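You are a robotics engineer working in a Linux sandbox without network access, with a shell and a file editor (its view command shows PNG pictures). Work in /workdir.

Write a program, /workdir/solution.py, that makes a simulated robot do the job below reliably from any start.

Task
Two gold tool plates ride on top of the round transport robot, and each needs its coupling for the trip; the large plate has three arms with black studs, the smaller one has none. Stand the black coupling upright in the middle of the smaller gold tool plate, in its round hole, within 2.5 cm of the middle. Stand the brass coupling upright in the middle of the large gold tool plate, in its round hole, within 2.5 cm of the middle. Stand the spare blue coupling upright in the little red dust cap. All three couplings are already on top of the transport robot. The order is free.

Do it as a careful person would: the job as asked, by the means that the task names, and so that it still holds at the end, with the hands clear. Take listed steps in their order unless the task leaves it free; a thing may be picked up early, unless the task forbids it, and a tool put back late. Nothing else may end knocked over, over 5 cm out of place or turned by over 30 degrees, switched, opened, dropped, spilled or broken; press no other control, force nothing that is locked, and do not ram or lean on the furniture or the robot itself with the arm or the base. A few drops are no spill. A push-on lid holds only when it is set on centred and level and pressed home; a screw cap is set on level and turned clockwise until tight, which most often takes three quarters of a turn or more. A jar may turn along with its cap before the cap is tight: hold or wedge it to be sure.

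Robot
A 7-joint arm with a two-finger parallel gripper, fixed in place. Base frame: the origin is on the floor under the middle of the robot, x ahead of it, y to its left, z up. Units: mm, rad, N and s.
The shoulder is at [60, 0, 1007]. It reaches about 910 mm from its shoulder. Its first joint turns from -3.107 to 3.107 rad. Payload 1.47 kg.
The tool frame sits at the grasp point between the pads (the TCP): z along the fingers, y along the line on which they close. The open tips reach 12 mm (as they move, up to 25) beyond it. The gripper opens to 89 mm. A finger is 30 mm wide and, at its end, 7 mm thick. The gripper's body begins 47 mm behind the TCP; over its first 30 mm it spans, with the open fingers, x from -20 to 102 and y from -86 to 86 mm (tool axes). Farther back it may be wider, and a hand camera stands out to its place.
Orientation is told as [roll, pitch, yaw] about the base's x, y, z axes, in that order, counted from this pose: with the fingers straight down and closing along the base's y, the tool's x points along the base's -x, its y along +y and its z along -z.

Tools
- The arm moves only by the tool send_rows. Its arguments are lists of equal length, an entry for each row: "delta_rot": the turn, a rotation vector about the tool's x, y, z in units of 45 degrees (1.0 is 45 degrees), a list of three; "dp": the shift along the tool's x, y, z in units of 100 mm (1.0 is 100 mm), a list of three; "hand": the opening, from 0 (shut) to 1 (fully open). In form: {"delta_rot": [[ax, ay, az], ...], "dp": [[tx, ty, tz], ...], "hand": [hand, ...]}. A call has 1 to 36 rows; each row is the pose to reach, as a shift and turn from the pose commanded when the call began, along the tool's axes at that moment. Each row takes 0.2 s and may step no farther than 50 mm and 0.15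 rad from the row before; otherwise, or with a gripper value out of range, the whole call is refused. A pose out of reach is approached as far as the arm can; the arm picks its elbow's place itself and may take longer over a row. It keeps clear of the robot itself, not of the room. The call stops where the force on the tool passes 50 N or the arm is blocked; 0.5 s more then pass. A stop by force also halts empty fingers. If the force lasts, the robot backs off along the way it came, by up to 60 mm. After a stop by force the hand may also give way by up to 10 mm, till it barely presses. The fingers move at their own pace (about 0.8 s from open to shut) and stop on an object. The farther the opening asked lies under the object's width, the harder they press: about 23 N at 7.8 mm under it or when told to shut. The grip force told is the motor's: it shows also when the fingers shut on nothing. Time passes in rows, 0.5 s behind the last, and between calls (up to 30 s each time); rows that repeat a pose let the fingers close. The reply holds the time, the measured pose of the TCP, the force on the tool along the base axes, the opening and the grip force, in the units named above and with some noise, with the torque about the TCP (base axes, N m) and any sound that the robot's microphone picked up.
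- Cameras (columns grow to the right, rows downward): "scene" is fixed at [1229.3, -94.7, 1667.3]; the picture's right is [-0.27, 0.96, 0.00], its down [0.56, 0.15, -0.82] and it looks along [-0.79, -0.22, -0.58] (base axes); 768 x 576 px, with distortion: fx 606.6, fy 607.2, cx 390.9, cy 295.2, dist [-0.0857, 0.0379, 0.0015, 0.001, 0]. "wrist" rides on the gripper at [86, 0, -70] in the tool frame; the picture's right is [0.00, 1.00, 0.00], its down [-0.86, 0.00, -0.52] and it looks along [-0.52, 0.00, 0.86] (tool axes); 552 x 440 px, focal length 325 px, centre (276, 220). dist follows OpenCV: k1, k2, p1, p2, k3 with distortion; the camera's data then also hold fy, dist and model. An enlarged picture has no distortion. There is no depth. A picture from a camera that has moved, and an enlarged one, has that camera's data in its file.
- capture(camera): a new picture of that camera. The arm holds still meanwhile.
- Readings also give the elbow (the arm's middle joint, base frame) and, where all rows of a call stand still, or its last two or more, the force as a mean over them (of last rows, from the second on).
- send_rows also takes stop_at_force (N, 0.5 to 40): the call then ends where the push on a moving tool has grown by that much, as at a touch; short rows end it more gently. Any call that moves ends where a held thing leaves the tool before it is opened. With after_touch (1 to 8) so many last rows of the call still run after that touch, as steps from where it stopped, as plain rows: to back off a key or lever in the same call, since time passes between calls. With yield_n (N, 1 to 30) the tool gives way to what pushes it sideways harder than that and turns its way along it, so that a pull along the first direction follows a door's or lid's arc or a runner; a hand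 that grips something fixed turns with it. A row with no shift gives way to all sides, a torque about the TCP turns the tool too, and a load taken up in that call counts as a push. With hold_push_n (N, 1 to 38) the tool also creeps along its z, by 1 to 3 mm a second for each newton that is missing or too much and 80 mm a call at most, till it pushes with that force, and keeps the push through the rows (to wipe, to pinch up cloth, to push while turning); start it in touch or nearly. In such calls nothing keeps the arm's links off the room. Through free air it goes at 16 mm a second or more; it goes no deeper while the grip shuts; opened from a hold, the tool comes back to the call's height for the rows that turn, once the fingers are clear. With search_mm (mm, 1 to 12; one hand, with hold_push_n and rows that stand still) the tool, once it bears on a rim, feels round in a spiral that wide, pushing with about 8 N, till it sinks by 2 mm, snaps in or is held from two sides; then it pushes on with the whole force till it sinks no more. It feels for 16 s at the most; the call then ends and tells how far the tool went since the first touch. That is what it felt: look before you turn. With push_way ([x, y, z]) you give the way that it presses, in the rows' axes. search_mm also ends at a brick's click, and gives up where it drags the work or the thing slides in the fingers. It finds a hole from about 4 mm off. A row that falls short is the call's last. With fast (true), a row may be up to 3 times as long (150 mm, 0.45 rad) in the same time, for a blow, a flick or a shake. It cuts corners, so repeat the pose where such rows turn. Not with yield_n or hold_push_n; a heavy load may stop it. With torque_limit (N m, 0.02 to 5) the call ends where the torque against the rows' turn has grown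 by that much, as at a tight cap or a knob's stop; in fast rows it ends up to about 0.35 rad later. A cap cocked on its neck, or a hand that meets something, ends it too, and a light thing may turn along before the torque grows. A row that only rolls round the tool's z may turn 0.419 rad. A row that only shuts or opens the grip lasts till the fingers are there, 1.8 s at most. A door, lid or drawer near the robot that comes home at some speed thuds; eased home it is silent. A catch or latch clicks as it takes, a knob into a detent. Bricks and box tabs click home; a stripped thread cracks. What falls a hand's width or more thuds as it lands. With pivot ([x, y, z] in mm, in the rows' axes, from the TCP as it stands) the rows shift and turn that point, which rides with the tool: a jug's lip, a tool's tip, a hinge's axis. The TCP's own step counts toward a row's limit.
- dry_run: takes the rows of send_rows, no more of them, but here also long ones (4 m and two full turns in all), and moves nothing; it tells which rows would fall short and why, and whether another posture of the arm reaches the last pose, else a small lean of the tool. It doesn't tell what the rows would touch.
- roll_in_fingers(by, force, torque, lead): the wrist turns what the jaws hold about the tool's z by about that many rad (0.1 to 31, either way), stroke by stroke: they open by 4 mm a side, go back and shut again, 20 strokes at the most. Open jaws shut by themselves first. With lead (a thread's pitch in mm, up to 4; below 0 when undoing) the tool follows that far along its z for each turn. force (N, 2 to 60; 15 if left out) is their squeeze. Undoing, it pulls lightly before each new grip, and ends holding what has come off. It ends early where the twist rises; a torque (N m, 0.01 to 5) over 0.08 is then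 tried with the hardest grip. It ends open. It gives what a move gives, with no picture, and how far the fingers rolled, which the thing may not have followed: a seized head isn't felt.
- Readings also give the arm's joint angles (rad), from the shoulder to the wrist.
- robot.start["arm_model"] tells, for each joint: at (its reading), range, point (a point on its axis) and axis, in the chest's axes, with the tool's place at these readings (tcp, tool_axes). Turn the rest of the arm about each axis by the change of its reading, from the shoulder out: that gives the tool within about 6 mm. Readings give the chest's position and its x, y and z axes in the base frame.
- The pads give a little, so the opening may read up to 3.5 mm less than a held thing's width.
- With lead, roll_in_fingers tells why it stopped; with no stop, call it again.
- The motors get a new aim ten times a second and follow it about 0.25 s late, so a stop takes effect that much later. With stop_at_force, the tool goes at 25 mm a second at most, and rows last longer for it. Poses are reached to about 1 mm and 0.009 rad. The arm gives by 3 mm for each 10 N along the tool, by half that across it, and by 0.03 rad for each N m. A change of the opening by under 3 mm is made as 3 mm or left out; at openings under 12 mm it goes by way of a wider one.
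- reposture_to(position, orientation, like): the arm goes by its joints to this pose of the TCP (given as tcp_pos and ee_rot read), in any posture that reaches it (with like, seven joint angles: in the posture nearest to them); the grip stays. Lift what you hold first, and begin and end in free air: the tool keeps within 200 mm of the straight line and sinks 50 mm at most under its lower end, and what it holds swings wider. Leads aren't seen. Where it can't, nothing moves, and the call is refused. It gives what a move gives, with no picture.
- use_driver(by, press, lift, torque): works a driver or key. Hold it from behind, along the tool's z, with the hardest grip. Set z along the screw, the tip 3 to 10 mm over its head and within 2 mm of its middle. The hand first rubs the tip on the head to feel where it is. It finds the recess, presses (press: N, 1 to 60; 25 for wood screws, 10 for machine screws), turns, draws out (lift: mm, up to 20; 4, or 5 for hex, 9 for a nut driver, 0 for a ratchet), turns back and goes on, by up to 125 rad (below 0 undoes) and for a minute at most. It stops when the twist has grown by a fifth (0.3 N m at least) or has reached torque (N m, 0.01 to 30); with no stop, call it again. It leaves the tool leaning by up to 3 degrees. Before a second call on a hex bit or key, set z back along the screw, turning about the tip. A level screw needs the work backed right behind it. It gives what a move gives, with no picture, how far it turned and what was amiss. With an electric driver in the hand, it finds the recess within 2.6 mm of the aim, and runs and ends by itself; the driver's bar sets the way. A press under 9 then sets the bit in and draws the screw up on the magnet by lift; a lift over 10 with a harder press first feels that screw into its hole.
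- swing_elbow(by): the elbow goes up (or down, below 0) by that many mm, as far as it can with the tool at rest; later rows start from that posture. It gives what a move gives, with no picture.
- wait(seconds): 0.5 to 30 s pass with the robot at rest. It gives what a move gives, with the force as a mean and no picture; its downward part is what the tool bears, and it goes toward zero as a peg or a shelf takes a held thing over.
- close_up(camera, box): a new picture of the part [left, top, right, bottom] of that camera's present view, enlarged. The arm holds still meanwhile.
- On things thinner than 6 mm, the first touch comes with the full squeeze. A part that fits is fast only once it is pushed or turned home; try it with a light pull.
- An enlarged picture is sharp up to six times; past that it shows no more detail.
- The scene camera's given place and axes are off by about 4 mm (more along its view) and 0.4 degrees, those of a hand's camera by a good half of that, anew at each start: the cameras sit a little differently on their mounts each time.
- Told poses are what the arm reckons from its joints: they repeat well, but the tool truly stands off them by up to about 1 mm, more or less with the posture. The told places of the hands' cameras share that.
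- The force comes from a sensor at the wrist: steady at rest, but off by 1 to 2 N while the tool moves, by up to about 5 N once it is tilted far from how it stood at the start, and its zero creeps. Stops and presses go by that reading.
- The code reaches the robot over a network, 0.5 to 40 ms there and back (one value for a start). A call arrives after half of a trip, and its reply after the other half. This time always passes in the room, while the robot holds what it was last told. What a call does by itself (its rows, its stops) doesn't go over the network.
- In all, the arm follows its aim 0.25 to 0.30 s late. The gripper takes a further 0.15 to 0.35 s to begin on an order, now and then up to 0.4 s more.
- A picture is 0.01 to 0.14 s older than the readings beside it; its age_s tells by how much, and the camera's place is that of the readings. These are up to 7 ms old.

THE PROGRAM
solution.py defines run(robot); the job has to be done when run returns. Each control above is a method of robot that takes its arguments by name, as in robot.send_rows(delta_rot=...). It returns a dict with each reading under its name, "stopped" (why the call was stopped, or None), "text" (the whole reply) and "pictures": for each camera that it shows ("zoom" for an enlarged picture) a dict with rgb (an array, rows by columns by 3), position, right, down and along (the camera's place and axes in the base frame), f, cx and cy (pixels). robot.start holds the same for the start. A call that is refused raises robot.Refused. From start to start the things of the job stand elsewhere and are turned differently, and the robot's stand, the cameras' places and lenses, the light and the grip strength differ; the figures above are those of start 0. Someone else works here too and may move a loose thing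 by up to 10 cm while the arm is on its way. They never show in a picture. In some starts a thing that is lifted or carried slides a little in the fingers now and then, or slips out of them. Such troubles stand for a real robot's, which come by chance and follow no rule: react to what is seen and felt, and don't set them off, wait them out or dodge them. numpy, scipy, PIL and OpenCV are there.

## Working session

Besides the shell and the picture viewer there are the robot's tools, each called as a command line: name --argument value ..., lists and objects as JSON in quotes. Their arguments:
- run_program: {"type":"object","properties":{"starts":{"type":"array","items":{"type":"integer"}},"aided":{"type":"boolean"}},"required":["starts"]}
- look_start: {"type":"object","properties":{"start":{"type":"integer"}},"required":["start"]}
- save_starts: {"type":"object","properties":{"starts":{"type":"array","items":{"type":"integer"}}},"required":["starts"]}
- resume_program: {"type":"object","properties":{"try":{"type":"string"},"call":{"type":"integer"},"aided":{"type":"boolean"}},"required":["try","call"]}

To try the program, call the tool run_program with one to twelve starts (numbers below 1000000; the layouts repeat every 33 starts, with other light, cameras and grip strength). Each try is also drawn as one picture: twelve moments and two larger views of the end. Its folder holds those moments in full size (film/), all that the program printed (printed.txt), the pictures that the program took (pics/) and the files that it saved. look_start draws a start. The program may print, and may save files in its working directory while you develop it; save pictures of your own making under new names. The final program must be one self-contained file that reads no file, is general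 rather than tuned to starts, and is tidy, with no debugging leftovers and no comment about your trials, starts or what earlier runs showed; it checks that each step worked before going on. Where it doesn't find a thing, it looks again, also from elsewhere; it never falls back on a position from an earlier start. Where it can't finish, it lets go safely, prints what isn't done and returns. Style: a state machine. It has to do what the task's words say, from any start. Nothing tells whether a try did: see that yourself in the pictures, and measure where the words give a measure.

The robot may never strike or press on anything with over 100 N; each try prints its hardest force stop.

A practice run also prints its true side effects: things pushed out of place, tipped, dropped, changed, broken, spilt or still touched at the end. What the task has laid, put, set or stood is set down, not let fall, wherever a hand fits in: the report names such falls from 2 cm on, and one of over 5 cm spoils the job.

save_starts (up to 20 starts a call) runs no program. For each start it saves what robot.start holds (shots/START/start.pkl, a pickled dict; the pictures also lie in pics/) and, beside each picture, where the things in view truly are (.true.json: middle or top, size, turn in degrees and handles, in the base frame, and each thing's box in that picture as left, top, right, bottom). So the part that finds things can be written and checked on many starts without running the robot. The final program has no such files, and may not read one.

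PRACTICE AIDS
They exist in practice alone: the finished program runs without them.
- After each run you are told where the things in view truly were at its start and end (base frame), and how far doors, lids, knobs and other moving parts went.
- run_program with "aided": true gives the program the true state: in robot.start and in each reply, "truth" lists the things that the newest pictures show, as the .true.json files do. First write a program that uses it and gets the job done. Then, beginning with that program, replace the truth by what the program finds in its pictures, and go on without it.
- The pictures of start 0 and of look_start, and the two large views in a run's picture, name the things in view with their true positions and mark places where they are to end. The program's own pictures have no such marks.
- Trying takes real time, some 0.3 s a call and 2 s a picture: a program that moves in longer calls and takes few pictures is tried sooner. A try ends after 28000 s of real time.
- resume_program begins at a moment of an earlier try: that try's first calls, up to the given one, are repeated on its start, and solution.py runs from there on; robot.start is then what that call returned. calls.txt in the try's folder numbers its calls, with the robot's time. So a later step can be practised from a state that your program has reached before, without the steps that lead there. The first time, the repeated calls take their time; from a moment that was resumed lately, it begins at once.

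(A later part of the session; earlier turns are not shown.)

```bash
cd /workdir && sed -n 1,420p src/b_vision.py
```

```text
# ---------------------------------------------------------------- vision

CAMERA_AT = np.array([86.0, 0.0, -70.0])                 # the wrist camera in the tool frame
CAMERA_AXES = np.array([[0, -0.856, -0.517], [1, 0, 0], [0, -0.517, 0.856]])
LEAST_SEEN = {"black": 20, "brass": 18, "blue": 20, "cap": 22, "small plate": 72, "large plate": 82}
LEAST_MATCH, GOOD_MATCH = 0.25, 0.55
LEAST_CONTRAST = 0.3
FINGER_PARTS = 8
HIDDEN = 0xFFF0                  # drawings hold 16 * height + paint, so the highest surface shows

# Brightness, red over green and green over blue, as logs relative to the deck: mean and spread.
COLOURS = {GREY: ((-0.05, 0.0, 0.0), (0.2, 0.03, 0.04)),
           GOLD: ((-0.25, 0.105, 0.37), (0.5, 0.045, 0.11)),
           BRASS: ((-0.5, 0.2, 0.64), (0.55, 0.07, 0.14)),
           DARK: ((-1.2, 0.04, 0.05), (0.45, 0.09, 0.11)),
           BLUE: ((-0.8, -0.4, -0.47), (0.55, 0.14, 0.16)),
           RED: ((-1.0, 0.9, 0.08), (0.5, 0.3, 0.12))}
# How well a pixel of each colour (columns) passes for each paint (rows).
LIKENESS = np.array([[1.0, 0.0, 0.0, 0.0, 0.0, 0.0],
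                     [0.1, 1.0, 0.6, 0.3, 0.0, 0.0],
                     [0.0, 0.4, 1.0, 0.3, 0.0, 0.0],
                     [0.0, 0.1, 0.1, 1.0, 0.1, 0.0],
                     [0.0, 0.0, 0.0, 0.3, 1.0, 0.0],
                     [0.0, 0.0, 0.0, 0.2, 0.0, 1.0],
                     [0.8, 0.6, 0.6, 0.8, 0.6, 0.0],
                     [0.1, 1.0, 0.8, 0.4, 0.0, 0.0],
                     [0.9, 0.3, 0.1, 0.7, 0.1, 0.6]], np.float32)
# How much each paint (columns) stands out against each other one (rows).
PROMISE = np.maximum(LIKENESS.max(axis=1) - LIKENESS[:, LIKENESS.argmax(axis=1)], 0)


class Camera:
    """Where a picture was taken from, and its lens."""

    def __init__(self, picture, offset=np.zeros(3)):
        self.rgb = picture["rgb"]
        self.light = np.log(self.rgb.mean(axis=2, dtype=np.float32) + 8)
        self.axes = np.column_stack([picture["right"], picture["down"], picture["along"]])
        self.pos = np.asarray(picture["position"], float) + self.axes @ offset
        self.focal = np.array([picture["f"], picture.get("fy") or picture["f"]])
        self.centre = np.array([picture["cx"], picture["cy"]]) - 0.5
        self.dist = picture.get("dist")

    def project(self, points):
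        local = (points - self.pos) @ self.axes
        xy = np.clip(local[..., :2] / np.maximum(local[..., 2:], 1.0), -4, 4)
        if self.dist is not None:
            k1, k2, p1, p2, k3 = self.dist
            xy = np.clip(xy, -1.2, 1.2)
            r2 = (xy ** 2).sum(axis=-1, keepdims=True)
            xy = xy * (1 + r2 * (k1 + r2 * (k2 + r2 * k3)) + 2 * (xy @ [[p2], [p1]])) + r2 * [p2, p1]
        return self.centre + self.focal * xy

    def from_above(self, image, xy, height, outside=0.0):
        """The image's values at the places `xy` of a level plane."""
        uv = self.project(np.dstack([xy, np.full(xy.shape[:2], height)])).astype(np.float32)
        return cv2.remap(image, uv, None, cv2.INTER_LINEAR, borderValue=outside)

    def on_deck(self):
        """Where each pixel's ray meets the plane of the deck."""
        rows, columns = self.rgb.shape[:2]
        xy = (np.dstack(np.meshgrid(np.arange(columns), np.arange(rows))) - self.centre) / self.focal
        if self.dist is not None:
            xy = cv2.undistortPoints(xy.reshape(-1, 1, 2), np.eye(3), np.array(self.dist)).reshape(xy.shape)
        rays = xy @ self.axes[:, :2].T + self.axes[:, 2]
        return self.pos[:2] + rays[..., :2] * (DECK - self.pos[2]) / np.minimum(rays[..., 2:], -1e-3)

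    def draw(self, solids, pos, rot):
        """(window, drawing) of the solids at a pose."""
        corners = pos + np.vstack([s.corners for s in solids]) @ rot.T
        uv = self.project(corners)
        low = np.clip(uv.min(axis=0), 0, self.rgb.shape[1::-1]).astype(int)
        high = np.clip(uv.max(axis=0) + 2, 0, self.rgb.shape[1::-1]).astype(int)
        drawing = np.zeros((high - low)[::-1], np.uint16)
        if drawing.size:
            firsts = np.cumsum([0] + [len(s.corners) for s in solids])
            tops = np.clip(np.maximum.reduceat(corners[:, 2], firsts[:-1]) - DECK, 1, 999)
            order = np.argsort(tops)
            if abs(rot[2, 2]) < 0.7:
                order = np.argsort(-np.add.reduceat(np.linalg.norm(corners - self.pos, axis=1), firsts[:-1])
                                   / np.diff(firsts))
            outline = ((uv - low) * 16).astype(np.int32)
            for i in order:
                cv2.fillConvexPoly(drawing, cv2.convexHull(outline[firsts[i]:firsts[i + 1]]),
                                   16 * int(tops[i]) + solids[i].paint, cv2.LINE_8, 4)
        return np.s_[low[1]:high[1], low[0]:high[0]], drawing


def grid(centre, half, step):
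    ticks = np.arange(-half, half + step / 2, step)
    return np.dstack(np.meshgrid(centre[0] + ticks, centre[1] + ticks))


def find_deck(camera):
    """The middle of the deck, from the dark rim round it, or None."""
    step = 4.0
    places = grid((300, 0), 1100, step)
    light = camera.from_above(camera.light, places, DECK, np.nan)
    slope = np.nan_to_num(np.dstack(np.gradient(cv2.GaussianBlur(light, (5, 5), 0.8)))[..., ::-1])
    slope /= np.linalg.norm(slope, axis=2, keepdims=True) + 0.04
    ring = grid((0, 0), DECK_RADIUS + 12, step)
    span = np.linalg.norm(ring, axis=2, keepdims=True) + 1e-6
    weight = np.exp(-((span - DECK_RADIUS) / 5) ** 2)
    inward = (-ring / span * weight / weight.sum()).astype(np.float32)
    votes = sum(cv2.filter2D(slope[..., k], -1, inward[..., k], borderType=cv2.BORDER_CONSTANT) for k in (0, 1))
    return places.reshape(-1, 2)[votes.argmax()] if votes.max() > 0.25 else None


class View(Camera):
    """A picture read as paints, with the deck and the hand drawn in."""

    def __init__(self, picture, deck, hand=None, known=(), offset=np.zeros(3)):
        super().__init__(picture, offset)
        self.deck = deck
        span = np.linalg.norm(self.on_deck() - deck, axis=2)
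        self.empty = np.where(span < DECK_RADIUS - 8, GREY, ROOM).astype(np.uint16)
        if hand:
            window, drawing = self.draw(*hand)
            covered = np.zeros(span.shape, np.uint8)
            covered[window] = drawing > 0
            self.empty[cv2.dilate(covered, np.ones((7, 7))) > 0] = HIDDEN
        self.scores = self.read_paints(self.drawing(known) == GREY)

    def read_paints(self, bare_deck):
        rgb = cv2.GaussianBlur(self.rgb.astype(np.float32), (3, 3), 0.5)
        deck = np.median(rgb[bare_deck] if bare_deck.sum() > 500 else rgb.reshape(-1, 3), axis=0)
        logs = np.log((rgb / deck + 0.04) / 1.04)
        colour = logs @ np.array([[1 / 3, 1, 0], [1 / 3, -1, 1], [1 / 3, 0, -1]], np.float32)
        odds = np.dstack([(1 + (((colour - np.float32(mean)) / np.float32(spread)) ** 2).sum(axis=2) / 8) ** -5.5
                          / float(np.prod(spread)) for mean, spread in COLOURS.values()])
        scores = (odds / odds.sum(axis=2, keepdims=True)) @ LIKENESS.T
        glare = (colour[..., 0] > 0.12) & (rgb[..., 0] > 245) & (colour[..., 2] > 0.04)
        scores[glare] = np.maximum(scores[glare], LIKENESS[:, [GOLD, BRASS]].max(axis=1))
        return scores

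    def drawing(self, things):
        whole = self.empty.copy()
        for thing in things:
            window, part = self.draw(SHAPES[thing.name], thing.pos, thing.rot)
            whole[window] = np.maximum(whole[window], part)
        return whole


class Backdrop:
    """A view with the other things drawn in, against which poses of one thing are judged."""

    def __init__(self, view, others):
        self.view = view
        self.drawing = view.drawing(others)
        self.scores = np.take_along_axis(view.scores, self.drawing[..., None] & 15, axis=2)[..., 0]

    def compare(self, solids, pos, rot):
        """(gain, promise): how much better the picture is explained, and how much it would be at best."""
        window, part = self.view.draw(solids, pos, rot)
        shown = np.nonzero(part > self.drawing[window])
        paints = part[shown] & 15
        gain = self.view.scores[window][(*shown, paints)].sum() - self.scores[window][shown].sum()
        return float(gain), float(PROMISE[self.drawing[window][shown] & 15, paints].sum())

    def gain(self, thing):
        return self.compare(SHAPES[thing.name], thing.pos, thing.rot)[0]

    def least_promise(self, thing):
        depth = max((thing.pos - self.view.pos) @ self.view.axes[:, 2], 50.0)
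        return (LEAST_SEEN[thing.name] * self.view.focal[0] / depth) ** 2

    def in_sight(self, thing):
        return self.compare(SHAPES[thing.name], thing.pos, thing.rot)[1] > self.least_promise(thing)

    def match(self, thing):
        """Towards 1 where the thing shows in this pose, 0 or below where it doesn't."""
        gain, promise = self.compare(SHAPES[thing.name], thing.pos, thing.rot)
        return gain / max(promise, self.least_promise(thing))

    def spots(self, name, count):
        """The places with the most of the thing's paint that nothing else accounts for."""
        step = 3.0
        if "plate" in name:
            span = np.linalg.norm(grid((0, 0), 66, step), axis=2)
            height, pattern = PLATE_TOP, np.where((span > 28) & (span < 37), -2.0, span < 66)
        else:
            span = np.linalg.norm(grid((0, 0), 24, step), axis=2)
            height, pattern = 20.0, np.exp(-(span / 16) ** 2)
        places = grid(self.view.deck, DECK_RADIUS + 20, step)
        extra = np.maximum(self.view.scores[..., SHAPES[name][0].paint] - self.scores, 0)
        extra[self.drawing == HIDDEN] = 0
        heat = cv2.filter2D(self.view.from_above(extra, places, DECK + height), -1, pattern / pattern.sum())
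        heat[np.linalg.norm(places - self.view.deck, axis=2) > DECK_RADIUS + 10] = 0
        peaks = (heat == ndimage.maximum_filter(heat, len(pattern))) & (heat > 0.1)
        return [np.r_[xy, DECK + height] for xy in places[peaks][np.argsort(-heat[peaks])[:count]]]


def climb(merit, steps, rounds=2):
    """The change that has the most merit, searched from no change in steps of about this size."""
    steps, best = np.asarray(steps, float), np.zeros(len(steps))
    for size in 0.5 ** np.arange(rounds) * (-1) ** np.arange(rounds):
        simplex = best + size * np.vstack([np.zeros(len(steps)), np.eye(len(steps))])
        best = optimize.minimize(lambda x: x @ x - merit(x * steps), best, method="Nelder-Mead",
                                 options=dict(initial_simplex=simplex, xatol=0.04, fatol=np.inf,
                                              maxfev=60 * len(steps))).x
    return best * steps


def fit_level(thing, backdrops, step=4.0):
    """Slide the thing, and turn it about the vertical, until it fits the pictures best."""
    round_about_z = "plate" not in thing.name and thing.lean < 0.01

    def moved(change):
        spin = turn(change[2] * UP) if len(change) > 2 else np.eye(3)
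        pivot = thing.middle
        return Thing(thing.name, pivot + spin @ (thing.pos - pivot) + np.r_[change[:2], 0], spin @ thing.rot)
    steps = [step, step] if round_about_z else [step, step, step / (60 if "plate" in thing.name else 20)]
    return moved(climb(lambda change: sum(b.gain(moved(change)) for b in backdrops), steps))


def resting_poses(name, spot, eye, others):
    """Ways in which a thing could rest so as to be seen at this spot."""
    def on_ray(height):
        return spot + (spot - eye) * (DECK + height - spot[2]) / (spot[2] - eye[2])

    if "plate" in name:
        return [standing(name, spot, yaw) for yaw in np.radians(np.arange(0, 360, 10))]
    if name == "cap":
        return [standing(name, on_ray(12))]
    floors = [0.0]
    for other in others:
        if other.name in SEAT and np.linalg.norm((on_ray(35) - other.pos)[:2]) < 22:
            floors.append(SEAT[other.name])
        if "plate" in other.name and other.distance(on_ray(42)[None] - 20 * UP) < 0:
            floors.append(PLATE_TOP)
    poses = [leaning(name, on_ray(floor + HALF_LENGTH), 0, 0) for floor in floors]
    return poses + [leaning(name, on_ray(floor + LYING_HEIGHT), azimuth, LYING)
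                    for floor in floors if floor in (0, PLATE_TOP)
                    for azimuth in np.radians(np.arange(0, 360, 30))]


def search(name, backdrop, others):
    """The pose in which the thing shows best anywhere in one picture, or None."""
    found = []
    for spot in backdrop.spots(name, 4):
        poses = sorted(resting_poses(name, spot, backdrop.view.pos, others), key=backdrop.gain, reverse=True)
        tried = poses[:3] + [p for p in poses[3:] if p.lean < 0.01 and name in JOBS]
        fits = [fit_level(p, [backdrop], 8.0 if "plate" in name else 4.0) for p in tried]
        found.append(max(fits, key=lambda p: backdrop.gain(p) * (1.12 if p.lean < 0.01 else 1)))
    best = max(found, key=backdrop.match, default=None)
    return best if best and backdrop.match(best) > LEAST_MATCH else None


def tool_in(picture):
    """The tool's pose that goes with a picture of the wrist camera."""
    rot = np.column_stack([picture["right"], picture["down"], picture["along"]]) @ CAMERA_AXES.T
    return picture["position"] - rot @ CAMERA_AT, rot


def mount_offset(picture, opening, deck, things):
    """How far the wrist camera sits off its told place, from a picture of the empty fingers."""
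    backdrop = Backdrop(View(picture, deck, known=things), things)
    fingers, (pos, rot) = hand_shape(round(opening, 1))[:FINGER_PARTS], tool_in(picture)
    return climb(lambda offset: backdrop.compare(fingers, pos - backdrop.view.axes @ offset, rot)[0],
                 [2.0, 2.0, 2.0], rounds=3)


def fit_free(thing, backdrops, step=3.0):
    """Fit a coupling's place and lean to pictures from several sides."""
    def moved(change):
        rot = thing.rot @ turn([*change[3:], 0])
        return Thing(thing.name, thing.middle + change[:3] - HALF_LENGTH * rot[:, 2], rot)
    best = moved(climb(lambda change: sum(b.gain(moved(change)) for b in backdrops), [step] * 3 + [step / 20] * 2))
    return leaning(best.name, best.middle, np.arctan2(best.axis[1], best.axis[0]), best.lean)


def coupling_pose(name, backdrops, others):
    """A coupling's pose from pictures taken from several sides, or None."""
    def gain(thing):
        return sum(b.gain(thing) for b in backdrops)

    sightings = [(search(name, b, others), b.view.pos) for b in backdrops]
    sightings = [(thing, eye) for thing, eye in sightings if thing]
    if not sightings:
        return None
    rests = [pose for thing, eye in sightings for pose in resting_poses(name, thing.middle, eye, others)]
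    rests = sorted(rests, key=gain, reverse=True)[:4] + [thing for thing, _ in sightings]
    rest = max((fit_level(pose, backdrops) for pose in rests), key=gain)

    middles = [rest.middle]
    if len(sightings) > 1:
        across = [np.eye(3) - np.outer(*[unit(thing.middle - eye)] * 2) for thing, eye in sightings]
        middles.append(np.linalg.lstsq(sum(across), sum(m @ eye for m, (_, eye) in zip(across, sightings)),
                                       rcond=None)[0])
    seeds = [leaning(name, middle, azimuth, lean) for middle in middles
             for lean in np.radians([5, 35, 65, 90, 115, 145, 175]) for azimuth in np.radians(np.arange(0, 360, 30))]
    seeds = sorted(seeds, key=gain, reverse=True)[:4]
    seeds += [Thing(name, s.pos + 2 * HALF_LENGTH * s.axis, s.rot * [-1, 1, -1]) for s in seeds[:2]]
    free = max((fit_free(seed, backdrops) for seed in seeds), key=gain)

    area = sum(b.least_promise(rest) for b in backdrops)
    best = free if gain(free) - gain(rest) > 0.15 * area else rest
    return best if sum(b.match(best) > LEAST_MATCH for b in backdrops) > 1 else None


def mouth_contrast(views, places, height):
    """How much darker a bore at each place is than its end face, on the side and in the view that shows it least."""
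    offsets = grid((0, 0), 12, places[0, 1, 0] - places[0, 0, 0])
    span = np.linalg.norm(offsets, axis=2)
    sectors = (np.arctan2(offsets[..., 1], offsets[..., 0]) // (np.pi / 3)) % 6
    bore, faces = span < 5, [(span > 7.5) & (span < 11) & (sectors == k) for k in range(6)]
    lights = [view.from_above(view.light, places, height) for view in views]
    return np.min([cv2.filter2D(light, -1, face / face.sum() - bore / bore.sum())
                   for light in lights for face in faces], axis=0)


def seated_pose(name, goal, views):
    """The coupling upright on the goal's floor, if the views agree on its mouth at that height; else None."""
    places = grid(goal.pos, 32, 0.5)
    contrast = mouth_contrast(views, places, DECK + SEAT[goal.name] + 2 * HALF_LENGTH)
    if contrast.max() < LEAST_CONTRAST:
        return None
    return standing(name, places[contrast > 0.8 * contrast.max()].mean(axis=0), height=SEAT[goal.name])


def fit_held(thing, backdrop, closing):
    """Refit a held coupling if the picture clearly shows that it slid or turned between the pads."""
    across = unit(np.cross(closing, thing.axis))
    grip = thing.pos + 41 * thing.axis
    doubt = np.array([2.5, 1.0, 2.5, 0.06])

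    def moved(change):
        spin = turn(change[3] * closing)
        shift = change[0] * across + change[1] * closing + change[2] * thing.axis
        return Thing(thing.name, grip + shift + spin @ (thing.pos - grip), spin @ thing.rot)
    gain, area = backdrop.gain(thing), 3 * backdrop.least_promise(thing)
    fit = moved(climb(lambda change: backdrop.gain(moved(change)) - 0.01 * area * np.sum((change / doubt) ** 2), doubt))
    return fit if backdrop.gain(fit) > gain + 0.08 * area else thing


class Eyes:
    """Takes pictures and keeps track of what stands where."""

    def __init__(self, robot, arm):
        self.robot, self.arm = robot, arm
        self.things = {}
        self.deck = None
        self.offset = np.zeros(3)
        self.seen_close = set()

    def others(self, name):
        return [thing for other, thing in self.things.items() if other != name]

    def picture(self, camera):
        return self.robot.capture(camera=camera)["pictures"][camera]

    def calibrate(self):
        """Needs the empty fingers in front of the deck."""
        picture = self.picture("wrist")
        offset = mount_offset(picture, self.arm.gap, self.deck, self.things.values())
        self.offset = offset if np.abs(offset).max() < 12 else np.zeros(3)
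        self.update(self.wrist_view(picture))

    def wrist_view(self, picture=None):
        picture = picture or self.picture("wrist")
        fingers = hand_shape(round(self.arm.gap))[:FINGER_PARTS]
        return View(picture, self.deck, (fingers, *tool_in(picture)), self.things.values(), self.offset)

    def survey(self, picture=None):
        """Look for the missing things with the scene camera."""
        picture = picture or self.picture("scene")
        if self.deck is None:
            self.deck = find_deck(Camera(picture))
        if self.deck is None:
            return
        view = View(picture, self.deck, (hand_shape(round(self.arm.gap)), self.arm.pos, self.arm.rot))
        found = []
        for name in SHAPES:
            thing = search(name, Backdrop(view, found), found)
            if thing:
                found.append(thing)
                self.things.setdefault(name, thing)

    def update(self, view, skip=()):
        """Refit what a wrist picture shows; tells for each thing that should show whether it does."""
        seen = {}
        for name in SHAPES:
            if name in skip:
                continue
            others = self.others(name)
            backdrop, thing = Backdrop(view, others), self.things.get(name)
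            if thing and not backdrop.in_sight(thing):
                continue
            thing = thing and fit_level(thing, [backdrop])
            if not thing or backdrop.match(thing) < GOOD_MATCH:
                fits = [fit for fit in (thing, search(name, backdrop, others)) if fit]
                thing = max(fits, key=backdrop.gain, default=None)
            seen[name] = bool(thing and backdrop.match(thing) > LEAST_MATCH)
            if seen[name]:
                self.things[name] = thing
                self.seen_close.add(name)
        return seen

    def forget(self, name):
        self.things.pop(name, None)
        self.seen_close.discard(name)
```

```bash
cd /workdir && cat src/c_arm.py src/d_plan.py
```

```text
# ---------------------------------------------------------------- arm

SHOULDER = np.array([60.0, 0.0, 1007.0])
TOOL_DOWN = np.diag([-1.0, 1.0, -1.0])
UPPER_ARM, FOREARM = (297.7, 0.177), (351.2, -0.222)     # length, forward lean at zero
WRIST_BACK, WRIST_SIDE = 247.0, 76.0                     # sixth joint from the TCP
FULL_OPENING = 89
TRAVEL_HEIGHT = DECK + 75.0      # of the lowest part that moves: over pins, blocks and seated couplings


def tool_axes(heading, tilt):
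    """Fingers leaning from straight down towards `heading`, closing level, camera on top."""
    return turn(heading * UP) @ turn([0, -tilt, 0]) @ np.diag([1.0, -1.0, -1.0])


def bearing(pos):
    return np.arctan2(pos[1] - SHOULDER[1], pos[0] - SHOULDER[0])


def radius(pos):
    return np.hypot(pos[0] - SHOULDER[0], pos[1] - SHOULDER[1])


def around(angle, distance, height):
    return np.array([SHOULDER[0] + distance * np.cos(angle),
                     SHOULDER[1] + distance * np.sin(angle), height])


def stance(pos, rot):
    """A pose seen from the shoulder: bearing, radius, height, the fingers' lean (2) and the hand's roll."""
    rot = turn(-bearing(pos) * UP) @ rot
    normal = np.cross(-UP, rot[:, 2])
    lean = normal / np.sinc(np.arccos(np.clip(-rot[2, 2], -1, 1)) / np.pi)
    level = turn(-lean) @ rot
    return np.array([bearing(pos), radius(pos), pos[2], *lean[:2], np.arctan2(level[1, 0], level[0, 0])])


def arc(pos, rot, to_pos, to_rot):
    """A path between two poses that never winds the wrist past its ends."""
    first, last = stance(pos, rot), stance(to_pos, to_rot)

    def path(t):
        angle, distance, height, *lean, roll = first + t * (last - first)
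        return around(angle, distance, height), turn(angle * UP) @ turn([*lean, 0]) @ tool_axes(roll, 0)
    return path


def spare_reach(pos, rot):
    """How much farther the arm could stretch than this pose needs."""
    span = pos - WRIST_BACK * rot[:, 2] - SHOULDER
    along = span @ rot[:, 2]
    across = np.linalg.norm(span - along * rot[:, 2])
    return UPPER_ARM[0] + FOREARM[0] - np.hypot(along, across - WRIST_SIDE)


def plain_posture(pos, tilt):
    """Joint angles with the elbow up and the arm and the tool in one upright plane."""
    rot = tool_axes(bearing(pos), tilt)
    wrist = pos - WRIST_BACK * rot[:, 2] - WRIST_SIDE * rot[:, 0]
    out, high = radius(wrist) * np.cos(bearing(wrist) - bearing(pos)), wrist[2] - SHOULDER[2]
    a, b = UPPER_ARM[0], FOREARM[0]
    bend = np.arccos(np.clip((out ** 2 + high ** 2 - a * a - b * b) / (2 * a * b), -1, 1))
    lift = np.arctan2(out, high) - np.arctan2(b * np.sin(bend), a + b * np.cos(bend)) - UPPER_ARM[1]
    elbow = bend + UPPER_ARM[1] - FOREARM[1]
    return np.array([bearing(pos), lift, 0, elbow, 0, np.pi - tilt - lift - elbow, 0])


class Arm:
    """Moves the tool and keeps track of its commanded pose."""

    def __init__(self, robot):
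        self.robot = robot
        self.reading = robot.start
        self.pos, self.rot = self.measured()
        self.opening = FULL_OPENING
        self.load = None         # the held coupling in the tool frame

    def measured(self):
        rot = Rotation.from_euler("xyz", self.reading["ee_rot"]).as_matrix() @ TOOL_DOWN
        return np.array(self.reading["tcp_pos"], float), rot

    @property
    def gap(self):
        return self.reading["opening"]

    @property
    def holds(self):
        return self.opening == 0 and self.gap > 15

    def is_at(self, pos, rot, within=2.0):
        here, axes = self.measured()
        twist = Rotation.from_matrix(rot.T @ axes).magnitude()
        return np.linalg.norm(here - pos) < within and twist < 0.008 * within

    def follow(self, poses, **options):
        """Send the poses as rows; True if the last one was reached without a stop."""
        for first in range(0, len(poses), 36):
            rows = poses[first:first + 36]
            self.reading = self.robot.send_rows(
                dp=[(self.rot.T @ (p - self.pos) / 100).tolist() for p, _ in rows],
                delta_rot=[(Rotation.from_matrix(self.rot.T @ r).as_rotvec() / (np.pi / 4)).tolist()
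                           for _, r in rows],
                hand=[self.opening / FULL_OPENING] * len(rows), **options)
            self.pos, self.rot = rows[-1]
            if self.reading["stopped"] or not self.is_at(self.pos, self.rot):
                self.pos, self.rot = self.measured()
                if self.reading["stopped"] or not self.is_at(*rows[-1], within=6.0):
                    return False
        return True

    def trace(self, path, step, **options):
        """Follow path(0..1) with a soft start and end, in rows of `step` at most."""
        probe = [(self.pos, self.rot)] + [path(t) for t in np.linspace(0.05, 1, 20)]
        need = max(max(np.linalg.norm(p - q) / step, Rotation.from_matrix(r.T @ s).magnitude() / 0.1)
                   for (p, r), (q, s) in zip(probe, probe[1:]))
        count = int(np.ceil(20 * need))
        speeds = np.r_[0.4, np.ones(count - 1), 0.6] if count > 1 else np.ones(1)
        return self.follow([path(t) for t in np.cumsum(speeds) / speeds.sum()], **options)

    def shift(self, pos, rot=None, step=25.0, **options):
        """Go in a straight line."""
        start, axes = self.pos, self.rot
        twist = np.zeros(3) if rot is None else Rotation.from_matrix(rot @ axes.T).as_rotvec()
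        return self.trace(lambda t: (start + t * (pos - start), turn(t * twist) @ axes), step, **options)

    def aloft(self, pos, rot):
        """The pose, raised so far that the hand and its load pass over everything."""
        corners = [hand_corners(round(self.gap)), hand_corners(self.opening or round(self.gap))]
        if self.load:
            corners += [self.load.pos + s.corners @ self.load.rot.T for s in SHAPES[self.load.name]]
        return np.r_[pos[:2], max(pos[2], TRAVEL_HEIGHT - (np.vstack(corners) @ rot[2]).min())], rot

    def rise(self):
        pos, _ = self.aloft(self.pos, self.rot)
        return pos[2] - self.pos[2] < 0.5 or self.shift(pos, step=20.0)

    def travel(self, pos, rot):
        """Go over everything in an arc about the shoulder, which keeps the arm near its upright plane."""
        pos, rot = self.aloft(pos, rot)
        if not self.rise() and self.reading["stopped"]:
            return False
        for _ in range(2):
            path = arc(self.pos, self.rot, pos, rot)
            done = self.trace(lambda t: self.aloft(*path(t)), 25.0 if self.load else 35.0)
            if self.reading["stopped"] or (done and self.is_at(pos, rot)):
                break
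        self.lift_elbow()
        return done

    def lift_elbow(self):
        """Swing the elbow back up if it has drifted out of the arm's upright plane."""
        heading = bearing(self.pos - WRIST_BACK * self.rot[:, 2])
        if abs((self.reading["elbow"] - SHOULDER) @ [-np.sin(heading), np.cos(heading), 0]) > 55:
            try:
                self.reading = self.robot.swing_elbow(by=300)
            except self.robot.Refused:
                pass

    def grip(self, opening):
        self.opening = opening
        self.follow([(self.pos, self.rot)] * 2)

    def unwind(self):
        """Roll the last joint to the middle of its range, which puts the camera outward."""
        pos, rot, angle = self.pos, self.rot, -self.reading["joint angles"][6]
        count = int(abs(angle) / 0.25) + 1
        self.follow([(pos, rot @ turn(angle * (i + 1) / count * UP)) for i in range(count)])

    def straighten(self, tilt):
        """With the tool high up and pointing outward, bring the arm into its plain posture."""
        pos, rot = self.pos, tool_axes(bearing(self.pos), tilt)
        like = plain_posture(pos, tilt)
        if np.abs(like - self.reading["joint angles"]).max() < 0.25:
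            return
        try:
            self.reading = self.robot.reposture_to(
                position=pos.tolist(), like=like.tolist(),
                orientation=Rotation.from_matrix(rot @ TOOL_DOWN).as_euler("xyz").tolist())
        except self.robot.Refused:
            return
        self.pos, self.rot = (pos, rot) if self.is_at(pos, rot) else self.measured()


# ---------------------------------------------------------------- planning

HOVER = 80.0                     # height over a grasp from which the hand comes down on it
OVERVIEW_TILT = 0.75
ENOUGH_ROOM, LEAST_ROOM = 10.0, 1.0
PLACE_COSTS = {"seat": 0.0, "stand": 12.0, "lay": 24.0}


@dataclass(frozen=True)
class Stop:
    """A tool pose for picking or placing."""
    kind: str
    pos: np.ndarray
    rot: np.ndarray
    cost: float


def upright_hold(name, tilt):
    """A coupling in the tool frame, its nut across the pads with the tool leaning by `tilt`."""
    rot = tool_axes(0.0, tilt).T
    lowest_contact = np.array([-13.0 * min(1.0, tilt / 0.7), 0.0, 22.0])
    return Thing(name, lowest_contact - 33.0 * rot[:, 2], rot)


def side_hold(name, tilt, depth, lowest):
    """The same for any tilt: the tips go `depth` past the axis, which they meet from `lowest` upward."""
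    rot = tool_axes(0.0, tilt).T
    tipward = rot[:, 0] * np.sign(np.sin(tilt))
    farthest = 14 * abs(tipward[0]) + 24 * tipward[2]
    axis = (farthest - depth) * tipward + np.outer(np.arange(-40, 60), rot[:, 2])
    on_pad = axis[(np.abs(axis[:, 0]) < 14) & (axis[:, 2] < 24)]
    return Thing(name, on_pad[0] - lowest * rot[:, 2], rot)


def is_endwise(hold):
    return abs(hold.axis[1]) > 0.7


def hold_tilt(hold):
    """The tool's lean at which the held coupling is upright."""
    return np.arctan2(hold.axis[0], -hold.axis[2])


def pick_opening(hold):
    return 71 if is_endwise(hold) else 46


def free_opening(hold):
    return 66 if is_endwise(hold) else 39


def grasps(thing):
    """(cost, hold, tool axes) of the ways to take a coupling as it rests."""
    spins = [turn(angle * UP) for angle in np.radians(np.arange(0, 360, 10))]
    if thing.lean < 0.15:
        for tilt in np.radians(np.arange(10, 71, 5)):
            hold = upright_hold(thing.name, tilt)
            for side in np.radians(np.arange(-120, 121, 5)):
                yield 0.0, hold, tool_axes(bearing(thing.pos) + side, tilt)
        return
    for tilt in np.radians([*range(-150, -19, 10), *range(20, 80, 5), *range(80, 151, 10)]):
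        for cost, depth, lowest in ((0, 11.5, 30), (3, 11.5, 15), (4, 7.5, 32), (7, 7.5, 14)):
            hold = side_hold(thing.name, tilt, depth, lowest)
            for spin in spins:
                yield cost, hold, thing.rot @ spin @ hold.rot.T
    for end in (-1, 1):
        rot = turn([end * np.pi / 2, 0, 0])
        for aside, ahead in ((0, 11), (-5, 12), (5, 12), (-9, 13), (9, 13), (-9, 17), (9, 17)):
            hold = Thing(thing.name, np.array([aside, 0, ahead]) - HALF_LENGTH * rot[:, 2], rot)
            for spin in spins:
                yield 2 + abs(aside) / 4, hold, thing.rot @ spin @ rot.T


def strain(pos, rot):
    """A cost for poses that twist, stretch or fold the arm; infinite out of reach."""
    if rot[2, 2] > -0.33 or abs(rot[2, 1]) > 0.5:
        return np.inf
    spare = spare_reach(pos + HOVER * UP, rot)
    if spare < 6:
        return np.inf
    sideways, outward, roll = stance(pos, rot)[3:]
    if abs(roll) > 2.8:
        return np.inf
    return (1.5 * abs(roll) + 3 * abs(sideways) + 2 * np.hypot(sideways, outward) + 6 * abs(rot[2, 1])
            + max(0, 20 - spare) / 5 + max(0, spare - 350) / 30)


def crowding(pos, rot, opening, obstacles):
    """A cost for the hand coming near the deck or other things; infinite where it would touch."""
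    skin = hand_skin(opening)
    points = pos + skin @ rot.T
    room = ((points[:, 2] - DECK) * np.where(skin[:, 2] > 10, 4, 1)).min()
    points = points[points[:, 2] < TRAVEL_HEIGHT + 20]
    for obstacle in obstacles:
        room = min(room, obstacle.distance(points)) if room >= LEAST_ROOM else room
    return max(0, ENOUGH_ROOM - room) + 3 * max(0, 4 - room) if room >= LEAST_ROOM else np.inf


def free_spots(deck, obstacles, near):
    """(cost, place) of bare places on the deck within easy reach."""
    spots = []
    for distance in range(390, 640, 40):
        for aside in range(-280, 281, 40):
            spot = around(bearing(deck) + aside / distance, distance, DECK)
            room = min([o.distance(spot[None] + 15 * UP) for o in obstacles], default=np.inf)
            edge = DECK_RADIUS - np.linalg.norm(spot[:2] - deck)
            if min(room, edge) > 35:
                spots.append((max(0, 75 - room) / 8 + max(0, 110 - edge) / 15 + abs(distance - 450) / 60
                              + np.linalg.norm((spot - near)[:2]) / 200, spot))
    return sorted(spots, key=lambda spot: spot[0])[:8]


def placings(hold, goal, spots):
    """Ways to put a held coupling down: in its seat, or else upright or lying on a free spot."""
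    tilt = hold_tilt(hold)
    if goal and not is_endwise(hold) and 0.15 < tilt < 1.3:
        foot = goal.pos + SEAT[goal.name] * UP
        for side in np.radians(np.arange(-90, 91, 5)):
            rot = tool_axes(bearing(foot) + side, tilt)
            yield Stop("seat", foot - rot @ hold.pos, rot, 0.0)
    for cost, spot in spots:
        for heading in bearing(spot) + np.radians(np.arange(-150, 151, 30)):
            if is_endwise(hold):
                leans = np.radians([0, -20, 20, 40])
            else:
                leans = [tilt - np.sign(tilt) * LYING]
                rot = tool_axes(heading, tilt)
                yield Stop("stand", spot - rot @ hold.pos, rot, cost)
            for lean in leans:
                rot = tool_axes(heading, lean)
                yield Stop("lay", spot + LYING_HEIGHT * UP - rot @ hold.middle, rot, cost)


def upright_at(foot, hold, like):
    """The stop, headed like another one, at which the held coupling stands with its foot at a point."""
    rot = tool_axes(np.arctan2(like.rot[0, 1], -like.rot[1, 1]), hold_tilt(hold))
    return replace(like, pos=foot - rot @ hold.pos, rot=rot)


def best_place(hold, goal, spots, obstacles):
    """The cheapest way to put a held coupling down, or None."""
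    stops = [replace(s, cost=s.cost + PLACE_COSTS[s.kind] + strain(s.pos, s.rot)) for s in placings(hold, goal, spots)]
    best, limit = None, np.inf
    for stop in sorted(stops, key=lambda s: s.cost):
        if stop.cost >= limit:
            break
        cost = stop.cost + crowding(stop.pos, stop.rot, free_opening(hold), obstacles)
        if cost < limit:
            best, limit = replace(stop, cost=cost), cost
    return best


def best_move(thing, goal, spots, obstacles, failed):
    """(hold, pick, place) of the cheapest way to bring a coupling nearer to its seat, or None."""
    picks = []
    for cost, hold, rot in grasps(thing):
        pos = thing.middle - rot @ hold.middle
        cost += 4 * sum(np.trace(rot.T @ tried.rot) > 2.85 and np.linalg.norm(pos - tried.pos) < 25 for tried in failed)
        picks.append((hold, Stop("pick", pos, rot, cost + strain(pos, rot))))
    best, limit, places = None, np.inf, {}
    for hold, pick in sorted(picks, key=lambda option: option[1].cost):
        if pick.cost >= limit:
            break
        if id(hold) in places and (not places[id(hold)] or pick.cost + places[id(hold)].cost >= limit):
            continue
        cost = pick.cost + crowding(pick.pos, pick.rot, pick_opening(hold), obstacles)
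        if cost < limit:
            if id(hold) not in places:
                places[id(hold)] = best_place(hold, goal, spots, obstacles)
            place = places[id(hold)]
            if place and cost + place.cost < limit:
                best, limit = (hold, replace(pick, cost=cost), place), cost + place.cost
    return best


def lookout(point, aside=0.0):
    """A tool pose from which the wrist camera sees a point on the deck clear of the fingers."""
    distance = np.interp(radius(point), [300, 500, 900, 1000], [255, 420, 760, 810])
    tilt = np.interp(radius(point), [300, 500, 900], [0.35, 0.7, 1.08])
    angle = bearing(point) + aside / distance
    return around(angle, distance, DECK + 110), tool_axes(angle, tilt)


def standoff(place):
    """How far short of a seat the camera sees it past the held coupling."""
    if place.kind != "seat":
        return np.zeros(3)
    tilt = np.arccos(-place.rot[2, 2])
    return np.interp(tilt, [0.5, 0.95, 1.25], [45, 85, 135]) * np.cross(UP, place.rot[:, 1])


def is_near(thing, planned):
    """Whether a coupling still rests about as a grasp was planned for."""
    return np.linalg.norm(thing.middle - planned.middle) < 8 and thing.axis @ planned.axis > np.cos(0.25)


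def is_seated(thing, goal):
    offset = thing.pos - goal.pos - SEAT[goal.name] * UP
    return thing.lean < 0.2 and abs(offset[2]) < 7 and np.hypot(*offset[:2]) < (6 if goal.name == "cap" else 18)
```

```bash
cd /workdir && cat src/e_job.py
```

```text
# ---------------------------------------------------------------- the job

MOST_LOOKS, MOST_SEARCHES, MOST_MISSES = 40, 12, 9       # per thing, before it is given up
TOUCH = 4.0                      # N at which a move among the things stops


class Job:
    """The state machine: each state is a method that returns the next state."""

    def __init__(self, robot):
        self.robot = robot
        self.arm = Arm(robot)
        self.eyes = Eyes(robot, self.arm)
        self.things = self.eyes.things
        self.queue = list(JOBS)          # couplings still to deal with; the first is in work
        self.set_down = set()            # couplings that the hand has let go of in their seats
        self.done = set()                # of these, the ones seen standing there
        self.unchecked = set()           # done before the hand last handled another one
        self.parked = set()              # stood on a free spot for a new grasp
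        self.failed = []                 # picks that came to nothing
        self.count = Counter()
        self.hold = self.pick = self.place = None

    @property
    def name(self):
        return self.queue[0]

    @property
    def goal(self):
        return self.things.get(JOBS[self.name])

    def tally(self, event, name):
        self.count[event, name] += 1
        return self.count[event, name]

    # ---- finding things

    def begin(self):
        self.eyes.survey(self.robot.start["pictures"]["scene"])
        self.arm.unwind()
        for angle in (0.0, -1.2, 1.0):
            if self.eyes.deck is None:
                self.arm.travel(around(angle, 330, 1300), tool_axes(angle, 0.3))
                self.eyes.survey()
        if self.eyes.deck is None:
            return self.report
        self.stand_back()
        self.arm.straighten(OVERVIEW_TILT)
        self.eyes.calibrate()
        return self.choose

    def choose(self):
        """Make sure that everything has been seen from nearby, then take up the next coupling."""
        for name in SHAPES:
            if name not in self.things and self.count["searched", name] < MOST_SEARCHES:
                return self.search
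            if name in self.things and name not in self.eyes.seen_close and self.tally("visited", name) < 4:
                self.arm.travel(*lookout(self.things[name].middle))
                if not self.look().get(name):
                    self.eyes.forget(name)
                return self.choose
        if not self.queue:
            self.queue, self.unchecked = sorted(self.unchecked), set()
        if not self.queue:
            return self.finish
        hopeful = self.tally("inspected", self.name) <= MOST_LOOKS and self.count["missed", self.name] < MOST_MISSES
        if hopeful and self.name in self.things and self.goal:
            return self.inspect
        self.done.discard(self.queue.pop(0))
        return self.choose

    def search(self):
        """Look for what is missing with both cameras, each time from another place."""
        missing = [name for name in SHAPES if name not in self.things]
        self.eyes.survey()
        places = [(0, 0), (0, 190), (-190, 0), (0, -190), (190, 0), (150, 180), (150, -180), (-150, 180), (-150, -180)]
        for farther, aside in places:
            if all(name in self.things for name in missing):
                break
            deck = self.eyes.deck
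            pos, rot = lookout(around(bearing(deck), radius(deck) + farther, DECK), aside)
            self.arm.travel(pos + 40 * UP, rot)
            self.look()
            if any(name not in self.things for name in missing):
                self.eyes.survey()
        for name in missing:
            self.count["searched", name] += 1 if name in self.things else MOST_SEARCHES // 2
        return self.choose

    def inspect(self):
        """See from two sides or more how the coupling rests."""
        name, expected = self.name, self.things[self.name].middle
        self.arm.opening = FULL_OPENING
        side = 1 if bearing(self.arm.pos) > bearing(expected) else -1
        views, seated, thing = [], None, None
        for aside in side * np.array([90, -90, 0]):
            self.arm.travel(*lookout(expected, aside))
            views.append(self.eyes.wrist_view())
            self.eyes.update(views[-1], skip=self.set_down | {name})
            if len(views) < 2:
                continue
            if np.linalg.norm((expected - self.goal.pos)[:2]) < 40:
                seated = seated_pose(name, self.goal, views[-2:])
            if seated and is_seated(seated, self.goal):
                thing = seated
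                break
            others = self.eyes.others(name)
            thing = coupling_pose(name, [Backdrop(view, others) for view in views], others)
            if thing and name not in self.set_down:
                break
        self.done.discard(name)
        if not thing:
            self.eyes.forget(name)
            return self.choose
        self.things[name] = thing
        self.eyes.seen_close.add(name)
        if np.linalg.norm((thing.middle - expected)[:2]) > 50:
            return self.choose
        if name in self.set_down and is_seated(seated or thing, self.goal):
            self.done.add(self.queue.pop(0))
            return self.choose
        self.set_down.discard(name)
        return self.plan

    def plan(self):
        thing, others = self.things[self.name], self.eyes.others(self.name)
        spots = free_spots(self.eyes.deck, others, thing.pos)
        move = self.name in self.parked and thing.lean < 0.15 and best_move(thing, self.goal, [], others, self.failed)
        move = move or best_move(thing, self.goal, spots, others, self.failed)
        cramped = not move or move[1].cost > 15
        if cramped and len(self.queue) > 1 and self.tally("put off", self.name) < 3:
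            self.queue.append(self.queue.pop(0))
            return self.choose
        if not move:
            if self.tally("no grasp", self.name) > 2:
                self.queue.pop(0)
            return self.choose
        self.hold, self.pick, self.place = move
        return self.approach

    # ---- moving a coupling

    def approach(self):
        """Come down on the coupling in stages, as long as it is seen to stay where it was."""
        name, arm = self.name, self.arm
        planned, pos, rot = self.things[name], self.pick.pos, self.pick.rot
        arm.opening = pick_opening(self.hold)
        if not arm.travel(pos + HOVER * UP, rot):
            return self.retreat
        for height in (HOVER / 2, 0.0):
            if self.look().get(name) is False or not is_near(self.things[name], planned):
                return self.retreat
            pos = pos + self.things[name].middle - self.hold.carried_to(pos, rot).middle
            if crowding(pos, rot, arm.opening, self.eyes.others(name)) > self.pick.cost + 12:
                return self.retreat
            if not arm.shift(pos + height * UP, rot, stop_at_force=TOUCH):
                if arm.pos[2] > pos[2] + 4:
                    return self.retreat
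                arm.shift(arm.pos + 2.5 * UP)
        backdrop, thing = Backdrop(self.eyes.wrist_view(), self.eyes.others(name)), self.things[name]
        return self.retreat if backdrop.in_sight(thing) and backdrop.match(thing) < LEAST_MATCH else self.grasp

    def grasp(self):
        arm = self.arm
        self.unchecked |= self.done
        arm.grip(0)
        if not arm.holds or (arm.gap > 40) != is_endwise(self.hold):
            arm.grip(pick_opening(self.hold))
            return self.retreat
        hold = self.things[self.name].seen_from(arm.pos, arm.rot)
        arm.load = replace(self.hold, pos=self.hold.pos + (hold.middle - self.hold.middle) * [1, 0, 1])
        arm.shift(arm.pos + HOVER * UP, step=20.0)
        return self.carry

    def retreat(self):
        """The pick came to nothing: get clear, and prefer another one next time."""
        self.failed.append(self.pick)
        self.arm.rise()
        return self.choose

    def carry(self):
        """Bring the coupling to where the camera sees both it and the place, and aim anew."""
        arm, place = self.arm, self.place
        if arm.holds:
            arm.travel(place.pos + HOVER * UP - standoff(place), place.rot)
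        if not arm.holds:
            return self.lost
        goal = self.goal
        seen = self.look()
        if place.kind == "seat" and not seen.get(goal.name):
            self.eyes.forget(goal.name)
            self.eyes.survey()
        elif self.aim():
            return self.lower
        return self.replan

    def replan(self):
        """Choose another way to put the coupling down; every third time a free spot, for a new grasp."""
        misses = self.tally("missed", self.name)
        others = self.eyes.others(self.name)
        spots = free_spots(self.eyes.deck, others, self.arm.pos)
        self.place = best_place(self.arm.load, self.goal if misses % 3 else None, spots, others)
        return self.carry if self.place and misses < MOST_MISSES else self.give_up

    def lower(self):
        """Go down till the coupling is felt to stand."""
        arm = self.arm
        arrived = (arm.shift(*arm.aloft(self.place.pos, self.place.rot))
                   and arm.shift(self.place.pos + 28 * UP, stop_at_force=TOUCH))
        if arrived and arm.holds:
            self.look()
            if self.aim() and arm.shift(self.place.pos + 28 * UP, self.place.rot, stop_at_force=TOUCH):
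                into_cap = self.place.kind == "seat" and self.goal.name == "cap"
                if self.touch_down():
                    return self.stir if into_cap else self.release
                if into_cap and arm.holds and arm.reading["stopped"]:
                    return self.feel
        return self.replan if arm.holds else self.lost

    def feel(self):
        """The foot has met the cap's rim: try a little to each side."""
        arm, aimed = self.arm, self.place
        for angle in np.radians([0, 180, 60, 240, 120, 300]):
            self.place = replace(aimed, pos=aimed.pos + CAP_PLAY * aimed.rot[:, 1] @ turn(angle * UP))
            if not (arm.holds and arm.shift(arm.pos + 4 * UP) and arm.shift(np.r_[self.place.pos[:2], arm.pos[2]])):
                break
            if self.touch_down():
                return self.stir
        return self.replan if arm.holds else self.lost

    def stir(self):
        """Nudge the cap's wall on four sides with the foot, which centres the cap under the coupling."""
        arm = self.arm
        strokes = [(0, 0), (1, 0), (0, 0), (-1, 0), (0, 0), (0, 1), (0, 0), (0, -1), (0, 0)]
        felt = arm.pos[2]
        arm.shift(arm.pos + 4 * UP)
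        self.look()
        self.place = upright_at(self.things[self.name].pos - 4 * UP, arm.load, self.place)
        middle, rot = self.place.pos + 4 * UP, self.place.rot
        if arm.holds and arm.shift(middle, rot):
            arm.follow([(middle + CAP_PLAY * np.array([x, y, 0]), rot)
                        for x, y in strokes for _ in range(3 if x or y else 1)], stop_at_force=2 * TOUCH)
        if arm.holds and arm.shift(middle) and self.touch_down():
            sits_higher = arm.pos[2] > felt + 0.9
            return self.stir if sits_higher and self.tally("stirred", self.name) % 4 else self.release
        return self.replan if arm.holds else self.lost

    def release(self):
        arm, name = self.arm, self.name
        self.things[name] = arm.load.carried_to(arm.pos, arm.rot)
        opening, arm.load = free_opening(arm.load), None
        arm.grip(opening)
        arm.rise()
        if self.place.kind == "seat":
            self.set_down.add(name)
        self.parked = {name} if self.place.kind == "stand" else set()
        return self.choose

    def lost(self):
        """The coupling has left the fingers: get clear and find it again."""
        self.arm.load, self.parked = None, set()
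        self.arm.rise()
        self.arm.grip(FULL_OPENING)
        self.eyes.forget(self.name)
        self.look()
        return self.choose

    # ---- ending

    def give_up(self):
        """Set what is held down on the nearest free spot."""
        arm = self.arm
        others = self.eyes.others(self.name)
        spots = free_spots(self.eyes.deck, others, arm.pos)
        self.place = best_place(arm.load, None, spots, others) or Stop("lay", self.pick.pos, self.pick.rot, 0.0)
        arm.travel(self.place.pos, self.place.rot)
        arm.shift(np.r_[arm.pos[:2], self.place.pos[2] - 14], step=3.0, stop_at_force=3.0)
        return self.release if arm.holds else self.lost

    def finish(self):
        self.arm.opening = FULL_OPENING
        self.stand_back()
        return self.report

    def report(self):
        for name, goal in JOBS.items():
            if name not in self.done:
                print(f"Not done: the {name} coupling does not stand in the {goal}.")
        if len(self.done) == len(JOBS):
            print("All three couplings stand in their places.")

    # ---- helpers of the states

    def stand_back(self):
        angle = bearing(self.eyes.deck)
        self.arm.travel(around(angle, 470, 1275), tool_axes(angle, OVERVIEW_TILT))

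    def look(self):
        """Take a wrist picture and refit what it shows, a held coupling too; tells which things in sight were seen."""
        arm, skip = self.arm, set(self.set_down)
        if arm.load:
            self.things[self.name] = arm.load.carried_to(arm.pos, arm.rot)
            skip.add(self.name)
        view = self.eyes.wrist_view()
        seen = self.eyes.update(view, skip)
        if arm.load and not is_endwise(arm.load):
            backdrop = Backdrop(view, self.eyes.others(self.name))
            self.things[self.name] = fit_held(self.things[self.name], backdrop, arm.rot[:, 1])
            arm.load = self.things[self.name].seen_from(arm.pos, arm.rot)
        return seen

    def touch_down(self):
        """Feel for the floor of the place; False if the coupling meets something else, or nothing."""
        arm = self.arm
        arm.shift(self.place.pos - 14 * UP, step=1.5, stop_at_force=2.5)
        return arm.holds and arm.reading["stopped"] and arm.pos[2] < self.place.pos[2] + 8

    def aim(self):
        """Adjust the place to what was just seen; False if it no longer serves."""
        place, load = self.place, self.arm.load
        if place.kind == "seat":
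            place = upright_at(self.goal.pos + SEAT[self.goal.name] * UP, load, place)
            if np.linalg.norm(place.pos - self.place.pos) > 20:
                return False
            self.place = place
        return crowding(place.pos + 2 * UP, place.rot, free_opening(load), self.eyes.others(self.name)) < np.inf


def run(robot):
    job = Job(robot)
    state, refusals = job.begin, 0
    while state:
        try:
            state = state()
        except robot.Refused as refusal:
            print(f"A call was refused: {refusal}")
            refusals += 1
            if refusals > 3 or job.eyes.deck is None:
                state = job.report
            else:
                state = job.give_up if job.arm.load else job.choose
```

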